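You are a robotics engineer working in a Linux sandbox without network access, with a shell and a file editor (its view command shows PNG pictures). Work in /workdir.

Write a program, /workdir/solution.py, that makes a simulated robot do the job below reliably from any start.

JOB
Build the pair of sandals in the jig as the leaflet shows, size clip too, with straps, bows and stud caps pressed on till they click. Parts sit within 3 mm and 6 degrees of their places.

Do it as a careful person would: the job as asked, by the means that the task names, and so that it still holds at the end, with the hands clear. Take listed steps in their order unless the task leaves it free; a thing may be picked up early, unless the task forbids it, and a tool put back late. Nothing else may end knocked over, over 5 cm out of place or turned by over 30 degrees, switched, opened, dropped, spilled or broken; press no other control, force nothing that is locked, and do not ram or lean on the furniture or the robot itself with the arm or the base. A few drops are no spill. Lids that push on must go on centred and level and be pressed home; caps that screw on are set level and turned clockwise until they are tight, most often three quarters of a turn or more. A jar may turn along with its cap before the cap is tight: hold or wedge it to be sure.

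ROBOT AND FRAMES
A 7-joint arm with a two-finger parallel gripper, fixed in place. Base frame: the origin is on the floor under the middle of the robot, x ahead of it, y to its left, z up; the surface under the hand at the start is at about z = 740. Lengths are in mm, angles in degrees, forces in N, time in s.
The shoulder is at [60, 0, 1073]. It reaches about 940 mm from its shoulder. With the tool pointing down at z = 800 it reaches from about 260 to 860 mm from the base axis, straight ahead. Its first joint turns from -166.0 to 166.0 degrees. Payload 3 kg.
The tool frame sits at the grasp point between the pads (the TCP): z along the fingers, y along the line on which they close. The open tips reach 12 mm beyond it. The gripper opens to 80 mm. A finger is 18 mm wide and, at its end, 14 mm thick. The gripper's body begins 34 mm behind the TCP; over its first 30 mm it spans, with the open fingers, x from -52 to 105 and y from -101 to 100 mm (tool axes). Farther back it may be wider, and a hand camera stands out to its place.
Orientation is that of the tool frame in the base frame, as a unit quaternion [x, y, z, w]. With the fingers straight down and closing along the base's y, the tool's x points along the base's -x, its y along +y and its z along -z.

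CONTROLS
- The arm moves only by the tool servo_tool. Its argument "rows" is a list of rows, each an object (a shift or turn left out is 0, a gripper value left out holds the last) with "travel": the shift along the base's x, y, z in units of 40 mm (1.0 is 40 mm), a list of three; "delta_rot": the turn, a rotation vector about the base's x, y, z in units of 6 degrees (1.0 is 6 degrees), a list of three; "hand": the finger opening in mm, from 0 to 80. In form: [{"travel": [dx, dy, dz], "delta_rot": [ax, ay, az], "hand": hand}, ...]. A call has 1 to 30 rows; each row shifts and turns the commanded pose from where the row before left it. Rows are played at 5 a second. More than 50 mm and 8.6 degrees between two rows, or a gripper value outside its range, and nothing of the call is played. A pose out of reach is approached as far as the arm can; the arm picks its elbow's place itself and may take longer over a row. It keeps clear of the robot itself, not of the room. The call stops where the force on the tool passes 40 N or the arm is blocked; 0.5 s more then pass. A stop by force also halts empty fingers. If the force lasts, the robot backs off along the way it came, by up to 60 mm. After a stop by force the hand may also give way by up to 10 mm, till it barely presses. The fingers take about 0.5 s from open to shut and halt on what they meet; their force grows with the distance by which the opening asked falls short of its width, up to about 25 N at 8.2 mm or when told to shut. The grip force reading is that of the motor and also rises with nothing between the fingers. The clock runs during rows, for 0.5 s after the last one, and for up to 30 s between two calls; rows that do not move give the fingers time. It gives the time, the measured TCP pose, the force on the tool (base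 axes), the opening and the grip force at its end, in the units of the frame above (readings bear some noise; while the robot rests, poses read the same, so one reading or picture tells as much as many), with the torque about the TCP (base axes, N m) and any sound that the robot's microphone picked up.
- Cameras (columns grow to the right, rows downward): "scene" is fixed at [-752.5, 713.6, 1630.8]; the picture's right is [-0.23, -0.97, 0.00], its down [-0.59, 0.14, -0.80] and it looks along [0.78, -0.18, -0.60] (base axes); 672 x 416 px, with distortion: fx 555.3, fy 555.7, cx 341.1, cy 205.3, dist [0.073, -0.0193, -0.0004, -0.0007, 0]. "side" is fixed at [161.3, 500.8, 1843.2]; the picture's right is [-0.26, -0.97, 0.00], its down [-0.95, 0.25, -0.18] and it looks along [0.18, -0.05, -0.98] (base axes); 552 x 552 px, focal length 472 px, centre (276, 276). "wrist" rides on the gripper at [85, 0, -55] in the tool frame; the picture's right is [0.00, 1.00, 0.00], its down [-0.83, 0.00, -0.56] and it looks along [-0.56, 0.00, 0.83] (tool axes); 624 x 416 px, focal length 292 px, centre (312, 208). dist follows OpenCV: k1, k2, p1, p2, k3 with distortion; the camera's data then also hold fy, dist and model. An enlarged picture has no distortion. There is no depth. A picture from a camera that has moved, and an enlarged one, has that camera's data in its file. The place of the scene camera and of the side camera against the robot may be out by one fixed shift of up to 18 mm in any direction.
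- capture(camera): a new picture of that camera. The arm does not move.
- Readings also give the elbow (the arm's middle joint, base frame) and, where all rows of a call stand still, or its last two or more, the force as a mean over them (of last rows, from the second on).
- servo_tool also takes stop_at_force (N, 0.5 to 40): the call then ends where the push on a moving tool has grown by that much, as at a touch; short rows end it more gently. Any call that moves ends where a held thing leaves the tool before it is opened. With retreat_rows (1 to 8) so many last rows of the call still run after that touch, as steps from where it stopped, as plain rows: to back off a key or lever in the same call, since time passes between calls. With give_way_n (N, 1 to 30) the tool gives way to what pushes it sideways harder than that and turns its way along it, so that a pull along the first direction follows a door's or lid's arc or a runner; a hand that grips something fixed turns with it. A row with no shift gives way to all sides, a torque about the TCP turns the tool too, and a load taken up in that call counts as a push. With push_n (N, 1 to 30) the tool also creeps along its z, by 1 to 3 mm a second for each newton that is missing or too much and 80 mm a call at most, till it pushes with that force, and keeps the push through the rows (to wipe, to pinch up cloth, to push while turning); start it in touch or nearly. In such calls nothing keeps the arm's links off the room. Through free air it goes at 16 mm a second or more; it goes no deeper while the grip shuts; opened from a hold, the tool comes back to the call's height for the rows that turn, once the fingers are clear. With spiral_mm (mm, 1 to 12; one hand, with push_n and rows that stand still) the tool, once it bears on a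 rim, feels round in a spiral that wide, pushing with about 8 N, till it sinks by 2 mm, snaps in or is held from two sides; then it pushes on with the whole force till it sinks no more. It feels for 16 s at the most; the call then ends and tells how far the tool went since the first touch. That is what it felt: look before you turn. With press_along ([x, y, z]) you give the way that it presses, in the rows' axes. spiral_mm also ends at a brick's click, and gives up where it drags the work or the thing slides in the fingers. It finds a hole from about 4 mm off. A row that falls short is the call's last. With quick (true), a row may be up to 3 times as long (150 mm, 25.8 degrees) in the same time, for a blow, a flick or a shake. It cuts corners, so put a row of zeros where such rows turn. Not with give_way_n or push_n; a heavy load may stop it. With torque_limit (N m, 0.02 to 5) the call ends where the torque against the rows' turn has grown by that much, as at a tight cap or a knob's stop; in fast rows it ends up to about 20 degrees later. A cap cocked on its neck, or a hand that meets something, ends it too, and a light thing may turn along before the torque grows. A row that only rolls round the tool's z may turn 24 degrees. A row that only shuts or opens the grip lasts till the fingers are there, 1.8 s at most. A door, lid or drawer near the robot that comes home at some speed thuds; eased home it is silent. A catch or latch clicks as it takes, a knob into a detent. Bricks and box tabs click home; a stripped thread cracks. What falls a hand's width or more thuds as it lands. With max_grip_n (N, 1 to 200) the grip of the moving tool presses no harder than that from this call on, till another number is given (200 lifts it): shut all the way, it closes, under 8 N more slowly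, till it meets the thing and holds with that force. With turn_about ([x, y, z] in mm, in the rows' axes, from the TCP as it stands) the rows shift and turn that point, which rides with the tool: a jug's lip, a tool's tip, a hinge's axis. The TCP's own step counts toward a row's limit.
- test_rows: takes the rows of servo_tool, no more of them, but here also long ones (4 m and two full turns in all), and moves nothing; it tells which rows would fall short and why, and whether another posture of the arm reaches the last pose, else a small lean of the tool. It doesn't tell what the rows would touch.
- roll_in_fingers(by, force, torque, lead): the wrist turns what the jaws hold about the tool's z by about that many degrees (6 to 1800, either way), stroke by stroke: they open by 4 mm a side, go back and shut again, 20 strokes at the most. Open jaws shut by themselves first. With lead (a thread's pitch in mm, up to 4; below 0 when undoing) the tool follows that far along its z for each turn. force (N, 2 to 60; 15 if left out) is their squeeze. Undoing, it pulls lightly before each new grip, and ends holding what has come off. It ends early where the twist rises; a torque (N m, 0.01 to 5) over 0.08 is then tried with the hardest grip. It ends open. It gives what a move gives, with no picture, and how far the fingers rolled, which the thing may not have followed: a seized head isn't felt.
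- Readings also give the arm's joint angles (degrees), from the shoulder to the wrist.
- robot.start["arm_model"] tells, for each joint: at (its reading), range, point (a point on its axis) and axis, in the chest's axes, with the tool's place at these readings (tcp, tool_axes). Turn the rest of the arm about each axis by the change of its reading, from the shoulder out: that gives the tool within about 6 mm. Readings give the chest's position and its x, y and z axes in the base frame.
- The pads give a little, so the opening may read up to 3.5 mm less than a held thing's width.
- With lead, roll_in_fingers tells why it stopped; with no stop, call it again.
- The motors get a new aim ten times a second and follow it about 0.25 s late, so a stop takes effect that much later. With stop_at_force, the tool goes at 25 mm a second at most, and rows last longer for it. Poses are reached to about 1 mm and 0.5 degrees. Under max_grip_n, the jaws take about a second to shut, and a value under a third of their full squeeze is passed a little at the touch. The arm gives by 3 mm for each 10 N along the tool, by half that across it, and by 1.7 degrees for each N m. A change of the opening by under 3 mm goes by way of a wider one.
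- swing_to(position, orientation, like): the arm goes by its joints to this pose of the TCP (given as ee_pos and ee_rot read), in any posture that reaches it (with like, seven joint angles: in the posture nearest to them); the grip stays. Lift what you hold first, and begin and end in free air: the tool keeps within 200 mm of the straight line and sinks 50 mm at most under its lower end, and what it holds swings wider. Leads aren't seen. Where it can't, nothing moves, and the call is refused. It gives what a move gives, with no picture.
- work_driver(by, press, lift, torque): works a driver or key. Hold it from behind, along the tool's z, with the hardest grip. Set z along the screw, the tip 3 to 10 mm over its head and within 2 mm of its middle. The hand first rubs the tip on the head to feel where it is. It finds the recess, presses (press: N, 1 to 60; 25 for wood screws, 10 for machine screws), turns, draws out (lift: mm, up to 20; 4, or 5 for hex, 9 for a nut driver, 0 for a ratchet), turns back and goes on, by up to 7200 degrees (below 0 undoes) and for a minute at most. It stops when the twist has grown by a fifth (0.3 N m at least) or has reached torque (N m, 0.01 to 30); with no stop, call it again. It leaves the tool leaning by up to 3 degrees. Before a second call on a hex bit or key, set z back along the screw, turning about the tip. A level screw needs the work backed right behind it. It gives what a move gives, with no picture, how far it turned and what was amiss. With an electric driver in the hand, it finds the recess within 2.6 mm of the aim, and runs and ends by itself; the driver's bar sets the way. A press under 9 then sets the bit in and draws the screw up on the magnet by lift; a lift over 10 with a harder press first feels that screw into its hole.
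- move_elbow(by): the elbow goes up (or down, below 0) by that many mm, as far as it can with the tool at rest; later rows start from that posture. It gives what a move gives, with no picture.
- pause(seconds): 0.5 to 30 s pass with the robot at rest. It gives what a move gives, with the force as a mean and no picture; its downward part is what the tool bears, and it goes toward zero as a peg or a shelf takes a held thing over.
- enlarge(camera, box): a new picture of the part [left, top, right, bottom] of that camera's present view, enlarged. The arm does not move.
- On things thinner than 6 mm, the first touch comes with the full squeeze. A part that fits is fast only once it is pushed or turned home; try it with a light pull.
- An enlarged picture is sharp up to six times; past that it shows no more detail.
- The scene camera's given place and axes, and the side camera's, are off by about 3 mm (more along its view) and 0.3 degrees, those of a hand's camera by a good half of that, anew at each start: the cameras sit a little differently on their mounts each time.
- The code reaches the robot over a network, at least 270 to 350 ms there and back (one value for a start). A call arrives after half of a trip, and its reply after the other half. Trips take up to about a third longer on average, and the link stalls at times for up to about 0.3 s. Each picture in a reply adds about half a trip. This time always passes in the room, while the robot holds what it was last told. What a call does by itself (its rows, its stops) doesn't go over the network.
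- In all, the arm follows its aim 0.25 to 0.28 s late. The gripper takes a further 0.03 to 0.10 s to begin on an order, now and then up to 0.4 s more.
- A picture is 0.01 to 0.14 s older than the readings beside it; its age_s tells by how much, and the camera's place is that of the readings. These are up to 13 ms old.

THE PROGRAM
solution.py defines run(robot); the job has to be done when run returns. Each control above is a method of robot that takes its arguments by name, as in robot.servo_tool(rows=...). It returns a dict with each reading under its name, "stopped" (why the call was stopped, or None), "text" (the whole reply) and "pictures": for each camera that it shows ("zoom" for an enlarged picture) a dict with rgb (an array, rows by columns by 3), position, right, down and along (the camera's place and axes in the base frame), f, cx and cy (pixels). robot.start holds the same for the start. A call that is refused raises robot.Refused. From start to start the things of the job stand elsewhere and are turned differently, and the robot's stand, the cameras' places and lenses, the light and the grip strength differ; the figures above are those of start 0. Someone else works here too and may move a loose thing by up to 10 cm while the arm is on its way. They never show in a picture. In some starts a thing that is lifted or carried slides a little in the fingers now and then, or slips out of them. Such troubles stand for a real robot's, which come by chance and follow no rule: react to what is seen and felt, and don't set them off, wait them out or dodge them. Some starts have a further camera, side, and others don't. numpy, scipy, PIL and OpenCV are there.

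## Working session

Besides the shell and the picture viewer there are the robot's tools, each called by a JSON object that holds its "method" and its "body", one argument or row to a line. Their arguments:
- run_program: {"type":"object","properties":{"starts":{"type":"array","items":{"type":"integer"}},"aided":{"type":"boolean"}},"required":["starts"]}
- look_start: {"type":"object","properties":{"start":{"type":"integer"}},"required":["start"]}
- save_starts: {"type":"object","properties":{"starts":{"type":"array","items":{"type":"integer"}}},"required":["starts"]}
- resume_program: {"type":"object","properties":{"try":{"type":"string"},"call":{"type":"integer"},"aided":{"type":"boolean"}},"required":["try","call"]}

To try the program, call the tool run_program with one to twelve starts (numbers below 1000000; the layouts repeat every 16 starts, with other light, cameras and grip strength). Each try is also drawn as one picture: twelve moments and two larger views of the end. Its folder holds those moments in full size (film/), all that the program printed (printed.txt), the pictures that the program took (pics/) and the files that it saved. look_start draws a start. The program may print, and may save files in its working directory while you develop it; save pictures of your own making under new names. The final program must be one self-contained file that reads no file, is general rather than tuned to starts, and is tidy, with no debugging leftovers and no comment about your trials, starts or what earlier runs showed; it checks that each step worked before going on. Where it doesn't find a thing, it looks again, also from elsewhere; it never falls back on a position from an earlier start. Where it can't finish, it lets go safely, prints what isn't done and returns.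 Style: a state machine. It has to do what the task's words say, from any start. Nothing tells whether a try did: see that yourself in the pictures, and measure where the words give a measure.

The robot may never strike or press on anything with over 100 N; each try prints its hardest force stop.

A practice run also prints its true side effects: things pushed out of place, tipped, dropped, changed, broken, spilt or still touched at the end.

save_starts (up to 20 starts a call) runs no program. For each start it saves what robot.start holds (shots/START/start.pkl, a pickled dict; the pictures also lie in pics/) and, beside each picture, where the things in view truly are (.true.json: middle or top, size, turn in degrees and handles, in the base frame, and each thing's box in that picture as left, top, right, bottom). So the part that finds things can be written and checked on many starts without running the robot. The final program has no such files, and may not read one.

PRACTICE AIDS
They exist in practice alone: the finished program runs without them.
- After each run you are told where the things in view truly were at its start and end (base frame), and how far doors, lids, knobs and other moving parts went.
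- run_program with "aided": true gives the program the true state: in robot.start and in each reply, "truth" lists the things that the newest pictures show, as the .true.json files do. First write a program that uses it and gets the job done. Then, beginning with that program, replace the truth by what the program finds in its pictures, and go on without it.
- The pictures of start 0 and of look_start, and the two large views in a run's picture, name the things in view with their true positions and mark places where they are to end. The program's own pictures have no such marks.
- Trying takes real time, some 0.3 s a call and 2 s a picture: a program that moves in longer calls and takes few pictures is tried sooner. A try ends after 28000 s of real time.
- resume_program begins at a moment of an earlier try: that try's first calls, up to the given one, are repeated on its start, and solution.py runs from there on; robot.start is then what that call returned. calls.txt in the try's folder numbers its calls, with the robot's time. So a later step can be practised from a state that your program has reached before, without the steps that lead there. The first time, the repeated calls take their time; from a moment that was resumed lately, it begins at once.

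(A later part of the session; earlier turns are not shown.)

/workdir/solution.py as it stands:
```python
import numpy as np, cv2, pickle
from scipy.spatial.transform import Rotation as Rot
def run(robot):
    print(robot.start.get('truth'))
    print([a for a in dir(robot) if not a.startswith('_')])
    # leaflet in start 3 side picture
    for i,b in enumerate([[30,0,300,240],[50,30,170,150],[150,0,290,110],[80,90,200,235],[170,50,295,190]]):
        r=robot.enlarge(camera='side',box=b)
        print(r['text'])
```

View /workdir/pics/a.png

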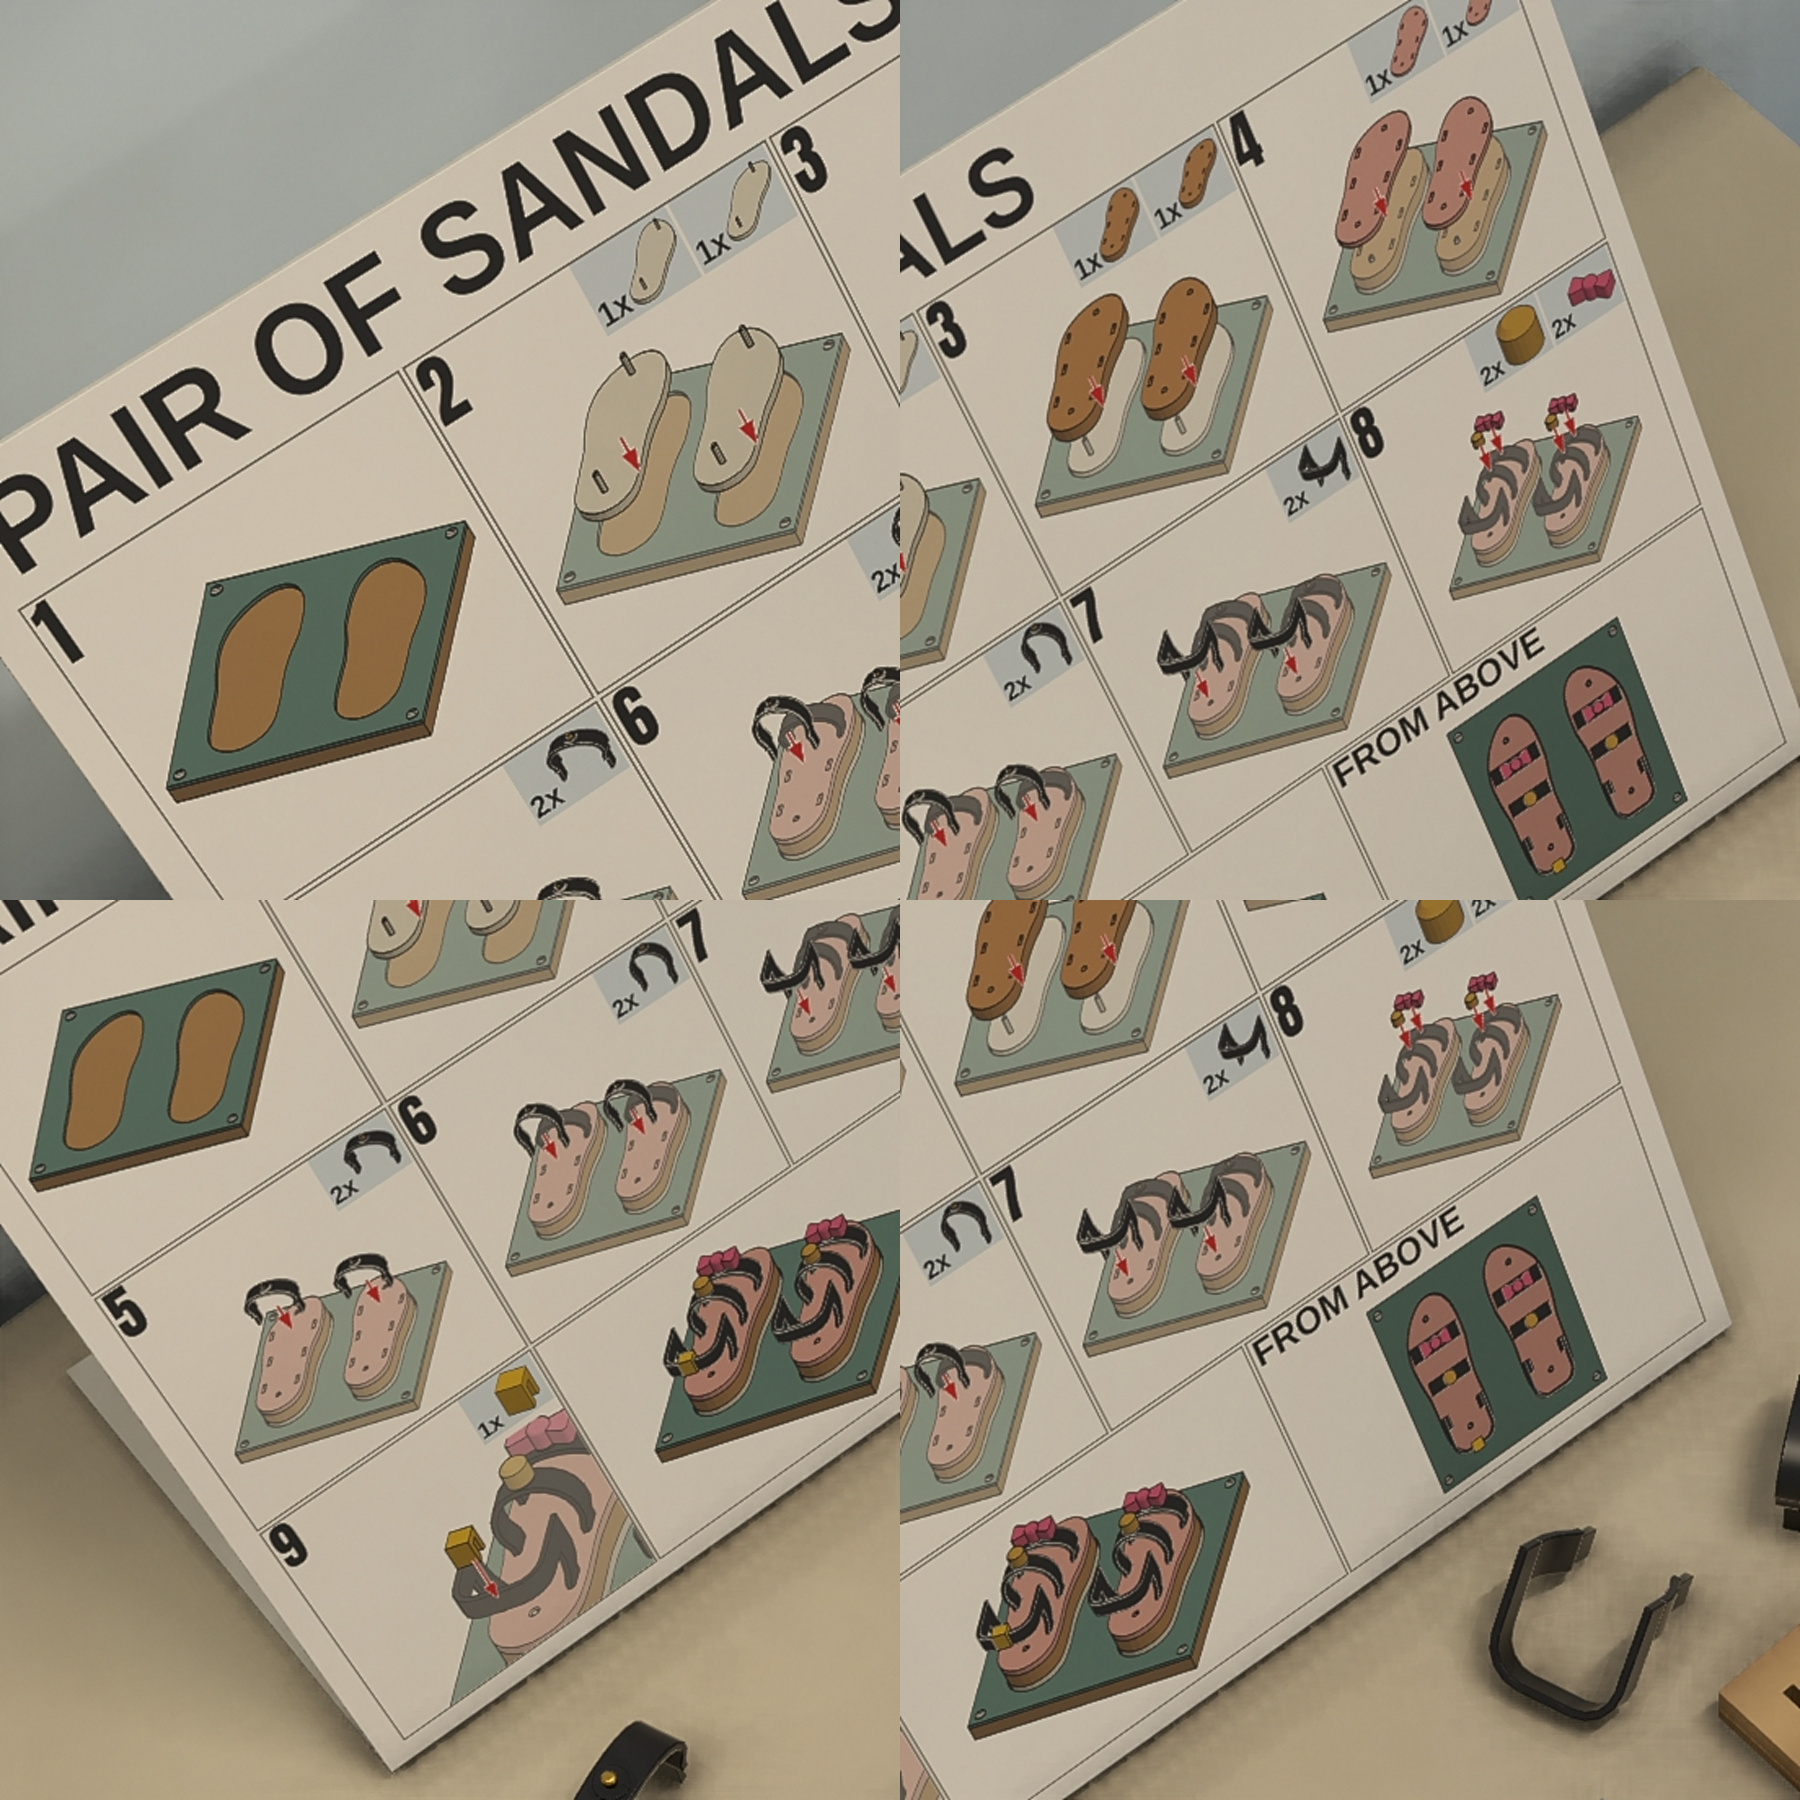

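```bash
mkdir -p /workdir/dev; cd /workdir; cat > dev/base0.py <<'E'
import numpy as np, cv2, pickle, time, os
from scipy.spatial.transform import Rotation as Rot
CAM=np.array([85.,0,-55]); ALONG=np.array([-0.5623,0,0.8269])
def rz(a): return Rot.from_euler('z',a,degrees=True).as_matrix()
def ry(a): return Rot.from_euler('y',a,degrees=True).as_matrix()
def rx(a): return Rot.from_euler('x',a,degrees=True).as_matrix()
DOWN=np.diag([-1.,1,-1])
class B:
    def __init__(s,robot):
        s.r=robot; s.last=robot.start; s.sync(); s.log=[]
    def sync(s):
        s.p=np.array(s.last['ee_pos']); s.R=Rot.from_quat(s.last['ee_rot']).as_matrix()
    def go(s,p,R=None,hand=None,step=40,rstep=7,hold=0,**kw):
        p=np.array(p,float); R=s.R if R is None else R
        d=p-s.p; w=np.degrees(Rot.from_matrix(R@s.R.T).as_rotvec())
        n=int(max(1,np.ceil(np.linalg.norm(d)/step),np.ceil(np.linalg.norm(w)/rstep)))
        row=dict(travel=(d/n/40).tolist(),delta_rot=(w/n/6).tolist())
        if hand is not None: row['hand']=hand
        rows=[row]*n+[dict(travel=[0,0,0])]*hold
        t=time.time()
        for i in range(0,len(rows),30):
            s.last=s.r.servo_tool(rows=rows[i:i+30],**kw)
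        s.p=p;s.R=R
        e=np.array(s.last['ee_pos'])-p
        er=np.degrees(Rot.from_matrix(Rot.from_quat(s.last['ee_rot']).as_matrix()@R.T).as_rotvec())
        print('go',n,'err',e.round(2),er.round(2),s.last['stopped'],s.last['joint angles'],'F',s.last['wrist_force'],'w',s.last['grip_width'],'%.1fs'%(time.time()-t),s.last['clock'])
        if s.last['stopped']: s.sync()
        return s.last
    def zoom(s,X,rad,cam='wrist',name=''):
        if cam=='wrist':
            c=s.p+s.R@CAM; A=s.R@np.array([[0,1,0],[-0.8269,0,-0.5623],ALONG]).T; f,cx,cy,W,H=292,312,208,624,416
        else:
            P=s.r.start['pictures'][cam]; c=P['position'];A=np.array([P['right'],P['down'],P['along']]).T;f,cx,cy=P['f'],P['cx'],P['cy'];H,W=P['rgb'].shape[:2]
        q=(np.array(X)-c)@A; u=cx+f*q[0]/q[2]; v=cy+f*q[1]/q[2]
        h=min(max(f*rad/q[2],H/12),H/2); w=h*W/H
        u=np.clip(u,w,W-w);v=np.clip(v,h,H-h)
        t=time.time()
        r=s.r.enlarge(camera=cam,box=[int(round(x)) for x in (u-w,v-h,u+w,v+h)])
        print('zoom',name,r['text'],'%.1fs'%(time.time()-t))
        s.log.append(dict(name=name,pic=r['pictures']['zoom'],read={k:v for k,v in s.last.items() if k!='pictures'},truth=r.get('truth')))
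        return r
    def view(s,X,yaw,pitch,dist):
        R=rz(yaw)@DOWN@ry(pitch)
        p=np.array(X)-R@(CAM+ALONG*dist)
        s.go(p,R)
    def save(s): pickle.dump(s.log,open('log.pkl','wb'))
E
cat dev/base0.py > solution.py; cat >> solution.py <<'E'
def run(robot):
    print(os.getcwd(), os.listdir('.'), os.path.exists('/workdir/dev'))
    b=B(robot)
    r=b.go(b.p+[0,0,10]); print(r['text'],list(r.keys()),list(r['pictures'].keys()))
    b.zoom(b.p+[0,0,80],130,'scene','hand'); b.zoom(b.p+[0,0,80],130,'side','hand')
    J=[430,465,750]
    for yaw,pitch in [(45,0),(45,30),(135,20),(200,20),(90,0),(-45,20)]:
        b.view(J,yaw,pitch,300); r=b.zoom(J,140,name='jig')
    print(list(r.keys()))
    r=robot.capture(camera='wrist'); print(r['text'],list(r.keys()))
    for nm,X,rad,views in [
        ('outsole',[538,320,768],55,[(-45,30,200),(45,0,220)]),
        ('midsole',[603,258,772],58,[(-45,30,200),(45,0,220)]),
        ('footbed',[668,195,765],58,[(-45,30,200),(-45,-10,220)]),
        ('clip',[476,238,747],14,[(-65,0,170),(25,-15,180),(25,30,160),(115,-15,200)]),
        ('bow',[411,322,745],18,[(53,-15,180),(53,30,150),(-37,-15,180)]),
        ('cap',[309,402,746],14,[(45,-15,180),(45,30,150)]),
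        ('instep',[298,726,780],35,[(45,-25,200),(45,10,170),(135,0,180)]),
        ('heel',[679,507,755],40,[(60,-20,220),(10,-20,240),(-27,0,200),(63,0,180)]),
        ('toe',[744,438,762],32,[(80,-25,200),(80,0,180),(-10,-15,200)]),
        ]:
        b.go([b.p[0],b.p[1],max(b.p[2],850)])
        for i,(yaw,pitch,d) in enumerate(views):
            R=rz(yaw)@DOWN@ry(pitch); p=np.array(X)-R@(CAM+ALONG*d)
            if i==0: b.go([p[0],p[1],max(p[2],850)],R)
            if p[2]<815: p=p-(R@ALONG)*(815-p[2])/-(R@ALONG)[2]
            b.go(p,R); b.zoom(X,rad,name=nm)
    b.save()
E
```

```text
(no output)
```

{"method": "run_program", "body": {
  "starts": [3],
  "aided": true
}}

```text
start 3: the program ran to its end; ended at 131 s after 84 calls; force stops 0; side effects: none; picture: runs/003_start3/film.png
truly, at the start (base frame, mm): rubber outsole middle [538.0, 320.0, 772.0], turned -44.0 degrees; cork midsole middle [182.0, 594.0, 766.0], turned -43.0 degrees; pink footbed middle [668.0, 195.0, 762.0], turned -44.0 degrees; rubber outsole middle [248.0, 534.0, 772.0], turned -43.0 degrees; cork midsole middle [603.0, 258.0, 766.0], turned -44.0 degrees; pink footbed middle [116.0, 655.0, 762.0], turned -43.0 degrees; size clip middle [476.0, 238.0, 747.0], turned 115.0 degrees; heel strap middle [383.0, 713.0, 748.0], turned 134.0 degrees; instep strap middle [298.0, 726.0, 774.0], turned -46.0 degrees; toe strap middle [499.0, 699.0, 762.0], turned 155.0 degrees; pink bow middle [411.0, 322.0, 745.0], turned -37.0 degrees; gold stud cap middle [309.0, 402.0, 746.0], turned -149.0 degrees; heel strap middle [679.0, 507.0, 748.0], turned -117.0 degrees; instep strap middle [721.0, 370.0, 774.0], turned -44.0 degrees; toe strap middle [744.0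, 438.0, 762.0], turned -10.0 degrees; pink bow middle [349.0, 356.0, 745.0], turned 113.0 degrees
truly, at the end (base frame, mm): rubber outsole middle [538.0, 320.0, 772.0], turned -44.0 degrees; cork midsole middle [182.0, 594.0, 766.0], turned -43.0 degrees; pink footbed middle [668.0, 195.0, 762.0], turned -44.0 degrees; rubber outsole middle [248.0, 534.0, 772.0], turned -43.0 degrees; cork midsole middle [603.0, 258.0, 766.0], turned -44.0 degrees; pink footbed middle [116.0, 655.0, 762.0], turned -43.0 degrees; size clip middle [476.0, 238.0, 747.0], turned 115.0 degrees; heel strap middle [383.0, 713.0, 748.0], turned 134.0 degrees; instep strap middle [298.0, 726.0, 774.0], turned -46.0 degrees; toe strap middle [499.0, 699.0, 762.0], turned 155.0 degrees; pink bow middle [411.0, 322.0, 745.0], turned -37.0 degrees; gold stud cap middle [309.0, 402.0, 746.0], turned -149.0 degrees; heel strap middle [679.0, 507.0, 748.0], turned -117.0 degrees; instep strap middle [721.0, 370.0, 774.0], turned -44.0 degrees; toe strap middle [744.0, 438.0, 762.0], turned -10.0 degrees; pink bow middle [349.0, 356.0, 745.0], turned 113.0 degrees
 3.78 -2.02 -0.33] [-0.12  0.46 -0.17] None [77.9, 34.7, -4.5, 107.1, -29.7, 18.9, 56.5] F [0.2, 0.3, -0.3] w 79.8 0.7s 95.8
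zoom instep 4.05 times; it has an f, cx and cy of its own 0.5s
go 5 err [ 3.27 -2.03 -0.21] [-0.04  0.16 -0.17] None [65.1, 66.7, 12.3, 42.0, -6.9, 81.1, 27.8] F [0.1, -0.2, -0.6] w 79.8 0.7s 98.3
zoom instep 3.47 times; it has an f, cx and cy of its own 0.6s
go 13 err [ 3.53 -2.03  0.16] [-0.19 -0.17  0.08] None [54.4, 53.7, 24.4, 69.7, -22.5, 61.3, -54.4] F [0.1, -0.6, 0.6] w 79.8 1.2s 102.3
zoom instep 3.65 times; it has an f, cx and cy of its own 0.9s
go 1 err [ 3.83 -2.13  0.26] [-0.19 -0.17 -0.18] None [54.4, 53.7, 24.4, 69.6, -22.4, 61.3, -54.1] F [-0.7, -0.5, 0.5] w 79.8 0.5s 103.9
go 12 err [ 3.99 -1.81 -0.43] [ 0.    0.36 -0.31] None [22.1, 40.9, 15.3, 99.0, -1.9, 23.6, -25.7] F [-0.9, 0.8, 0.1] w 79.8 1.3s 107.1
go 1 err [ 4.09 -2.81 -0.53] [-0.19  0.25 -0.35] None [22.2, 40.7, 15.2, 99.2, -2.1, 23.5, -25.6] F [-0.8, 0.3, 1.1] w 79.8 0.4s 108.2
zoom heel 3.90 times; it has an f, cx and cy of its own 0.9s
go 8 err [ 3.85 -2.63  0.78] [ 0.28 -0.09 -0.28] None [58.0, 38.4, -15.7, 100.6, -4.7, 25.8, 41.2] F [-0.3, 0.5, 0.2] w 79.8 0.9s 111.2
zoom heel 4.24 times; it has an f, cx and cy of its own 0.7s
go 6 err [ 3.67 -1.07 -0.48] [ 0.16  0.2  -0.54] None [47.0, 62.8, -12.1, 50.8, 11.8, 67.3, 64.3] F [0.2, 0.3, -0.7] w 79.8 0.8s 114.1
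zoom heel 3.55 times; it has an f, cx and cy of its own 0.9s
go 13 err [ 4.46 -1.95 -0.14] [-0.22  0.14 -0.07] None [37.6, 62.4, 1.8, 53.0, -1.9, 64.9, -23.7] F [-0.2, -1.0, -0.6] w 79.8 1.3s 118.1
zoom heel 3.20 times; it has an f, cx and cy of its own 0.6s
go 1 err [ 4.66 -1.75  0.  ] [-0.22  0.14 -0.33] None [37.6, 62.3, 1.7, 53.0, -1.9, 64.9, -23.4] F [-0.1, -0.3, -0.5] w 79.8 0.5s 119.7
go 5 err [ 4.62 -2.35 -0.03] [-0.16  0.02 -0.14] None [11.7, 50.4, 18.1, 83.0, 12.2, 35.1, -67.2] F [0.2, -0.1, 0.2] w 79.8 0.8s 121.7
go 1 err [ 4.52 -2.05 -0.03] [-0.23  0.1  -0.12] None [11.8, 50.4, 18.1, 83.0, 12.2, 35.2, -67.1] F [-0.6, 0.1, 0.0] w 79.8 0.7s 122.8
zoom toe 4.42 times; it has an f, cx and cy of its own 0.6s
go 4 err [ 5.02 -2.63 -0.44] [-0.24  0.1  -0.23] None [30.3, 71.5, 3.2, 35.5, -3.4, 73.4, -47.5] F [0.4, 0.5, 0.3] w 79.8 0.9s 125.9
zoom toe 4.00 times; it has an f, cx and cy of its own 0.6s
go 13 err [ 3.86 -2.47 -0.91] [-0.    0.35 -0.3 ] None [49.6, 51.7, -17.5, 76.7, 3.5, 43.4, 47.7] F [-0.1, -0.9, 0.1] w 79.8 1.4s 130.2
zoom toe 4.42 times; it has an f, cx and cy of its own 0.9s
```

```bash
cd /workdir; head -c 3500 runs/003_start3/printed.txt; ls runs/003_start3; ls runs/003_start3/pics | wc -l; cat > dev/mont.py <<'E'
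import cv2,numpy as np,pickle,sys
def mont(ims,n=3,out='/workdir/pics/a.png',size=(624,416),labels=None):
    ims=[cv2.resize(i,size) if i.shape[:2]!=size[::-1] else i.copy() for i in ims]
    if labels:
        for i,l in zip(ims,labels): cv2.putText(i,str(l),(5,18),0,0.6,(0,255,255),2)
    while len(ims)%n: ims.append(np.zeros_like(ims[0]))
    cv2.imwrite(out,np.vstack([np.hstack(ims[j:j+n]) for j in range(0,len(ims),n)]))
if __name__=='__main__':
    L=pickle.load(open(sys.argv[1]+'/log.pkl','rb')); a,b=int(sys.argv[2]),int(sys.argv[3])
    g=float(sys.argv[5]) if len(sys.argv)>5 else 1
    mont([(255*(e['pic']['rgb'][...,::-1]/255.)**g).astype(np.uint8) for e in L[a:b]],out='/workdir/pics/'+sys.argv[4],labels=[f"{i} {L[i]['name']}" for i in range(a,min(b,len(L)))])
E
python3 dev/mont.py runs/003_start3 0 9 a.png; python3 dev/mont.py runs/003_start3 9 21 b.png;  python3 dev/mont.py runs/003_start3 21 33 c.png 0.7
```

```text
/workdir/runs/003_start3 ['.link', 'solution.py', 'printed.txt', 'pics'] True
go 1 err [-0.4 -0.2  0. ] [0. 0. 0.] None [40.0, -17.0, 0.4, 147.2, 0.1, 49.8, 40.3] F [0.1, 0.2, -0.3] w 79.8 0.5s 0.9
clock: 0.9
ee_pos: [380.4, 272.9, 1007.8]
ee_rot: [0.0, 1.0, 0.0, 0.0]
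wrist_force: [0.1, 0.2, -0.3]
ft_torque: [0.03, 0.0, -0.02]
grip_width: 79.8
grasp_force: 0.0
joint angles: [40.0, -17.0, 0.4, 147.2, 0.1, 49.8, 40.3]
elbow: [47.1, -8.2, 1397.8]
joints allow a turn about the tool's z of: [80.0, -290.0]
chest position: [0.1, -0.1, 1073.1]
chest axes: [[1.0, 0.0, 0.0001], [0.0, 1.0, 0.0], [-0.0001, 0.0, 1.0]] ['stopped', 'text', 'clock', 'ee_pos', 'ee_rot', 'wrist_force', 'ft_torque', 'grip_width', 'grasp_force', 'joint angles', 'elbow', "joints allow a turn about the tool's z of", 'chest position', 'chest axes', 'truth', 'pictures'] []
zoom hand 2.00 times; it has an f, cx and cy of its own 1.0s
zoom hand 2.76 times; it has an f, cx and cy of its own 0.6s
go 7 err [ 0.58 -0.42  0.73] [-0.19  0.17  0.03] None [47.2, 4.4, 5.2, 133.7, -0.5, 42.2, 7.8] F [0.3, 0.2, 0.2] w 79.8 0.8s 4.2
zoom jig 1.53 times; it has an f, cx and cy of its own 0.7s
go 5 err [ 0.79 -0.51  0.45] [0.14 0.06 0.13] None [46.6, 38.7, 5.1, 76.2, 0.1, 95.1, 6.2] F [0.0, 0.4, -0.4] w 79.8 0.8s 6.7
zoom jig 1.53 times; it has an f, cx and cy of its own 0.9s
go 13 err [-0.12 -0.28  0.15] [-0.22  0.02  0.18] None [41.4, 17.7, 14.7, 112.5, -28.8, 57.9, -62.4] F [-0.3, 0.5, 0.1] w 79.8 1.1s 10.7
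zoom jig 1.53 times; it has an f, cx and cy of its own 0.6s
go 10 err [0.15 0.19 0.65] [-0.22 -0.15 -0.05] None [29.9, 12.9, 21.7, 125.1, -32.1, 29.1, -123.1] F [-0.8, 0.3, 0.4] w 79.8 0.9s 14.2
zoom jig 1.53 times; it has an f, cx and cy of its own 0.9s
go 16 err [ 1.3  -0.11  0.33] [ 0.08 -0.24 -0.08] None [30.4, 7.6, 15.4, 129.9, -3.0, 42.6, -42.0] F [-0.6, 0.7, -0.2] w 79.8 1.3s 18.8
zoom jig 1.53 times; it has an f, cx and cy of its own 0.6s
go 20 err [ 2.42 -0.52 -0.55] [ 0.11 -0.08 -0.29] None [43.3, 15.7, 5.1, 116.1, 24.7, 49.7, 77.0] F [0.4, 0.0, 0.1] w 79.8 1.6s 24.1
zoom jig 1.53 times; it has an f, cx and cy of its own 0.8s
['stopped', 'text', '1.53 times; it has an f, cx and cy of its own', 'truth', 'pictures']
taken ['stopped', 'text', 'taken', 'truth', 'pictures']
go 1 err [ 2.02 -0.62 -0.95] [ 0.17  0.02 -0.18] None [43.3, 15.7, 5.1, 116.2, 24.8, 49.6, 76.9] F [0.2, 0.7, 0.0] w 79.8 0.4s 26.2
go 6 err [ 3.39 -1.49 -0.52] [ 0.23  0.02 -0.1 ] None [23.5, 27.7, -0.1, 110.1, 33.2, 59.0, 46.7] F [-0.3, 0.2, 1.0] w 79.8 0.7s 28.2
go 1 err [ 2.99 -1.49 -0.82] [ 0.03  0.11 -0.04] None [23.6, 27.6, -0.2, 110.2, 33.2, 58.8, 46.9] F [0.6, 0.1, 0.7] w 79.8 0.5s 29.5
zoom outsole 2.60 times; it has an f, cx and cy of its own 0.8s
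go 14 err [ 2.27 -0.83 -0.82] [-0.24  0.27 -0.08] None [27.6, 13.9, 5.2, 129.4, -2.2, 37.0, -10.6] F [-0.6, 0.4, -0.3] w 79.8 1.2s 33.8
zoom outsole 2.84 times; it has an f, cx and cy of its own 0.6s
go 1 err [ 2.47 -0.93 -0.92] [-0.19  0.17 -0.33] None [27.6, 14.0, 5.1, 129.3, -2.1, 37.1, -10.5] F [0.0, 0.2, 0.3] w 79.8 0.4s 35.4
go 14 err [ 2.09 -2.39 -0.92] [ 0.33  0.41 -0.35] None [19.1, 33.4, -4.3, 99.4, 31.2, 67.0, 43.0] F [-0.4, 0.1, 0.4] w 79.8 1.4s 39.0
go 1 err [ 2.59 -1.89 -0.92] [ 0.3   0.27 -0.22] None [19.1, 33.5, -4.2, 99.3, 31.1, 67.0, 43.0] F [-0.3, 0.8, -1.0] w 79.8 0.3s 40.1
zoom midsole 2.45 times; it has an f, cx and cy of its own 0.6s
go 14 err [ 2.77 -2.83 -0.62] [-0.06 -0.15  0.03] None [21.9, 17.1, 1.9, 123.8, -1.0, 39.0, -20.7] F [0calls.txt
film
film.png
log.pkl
pics
printed.txt
solution.py
74
```

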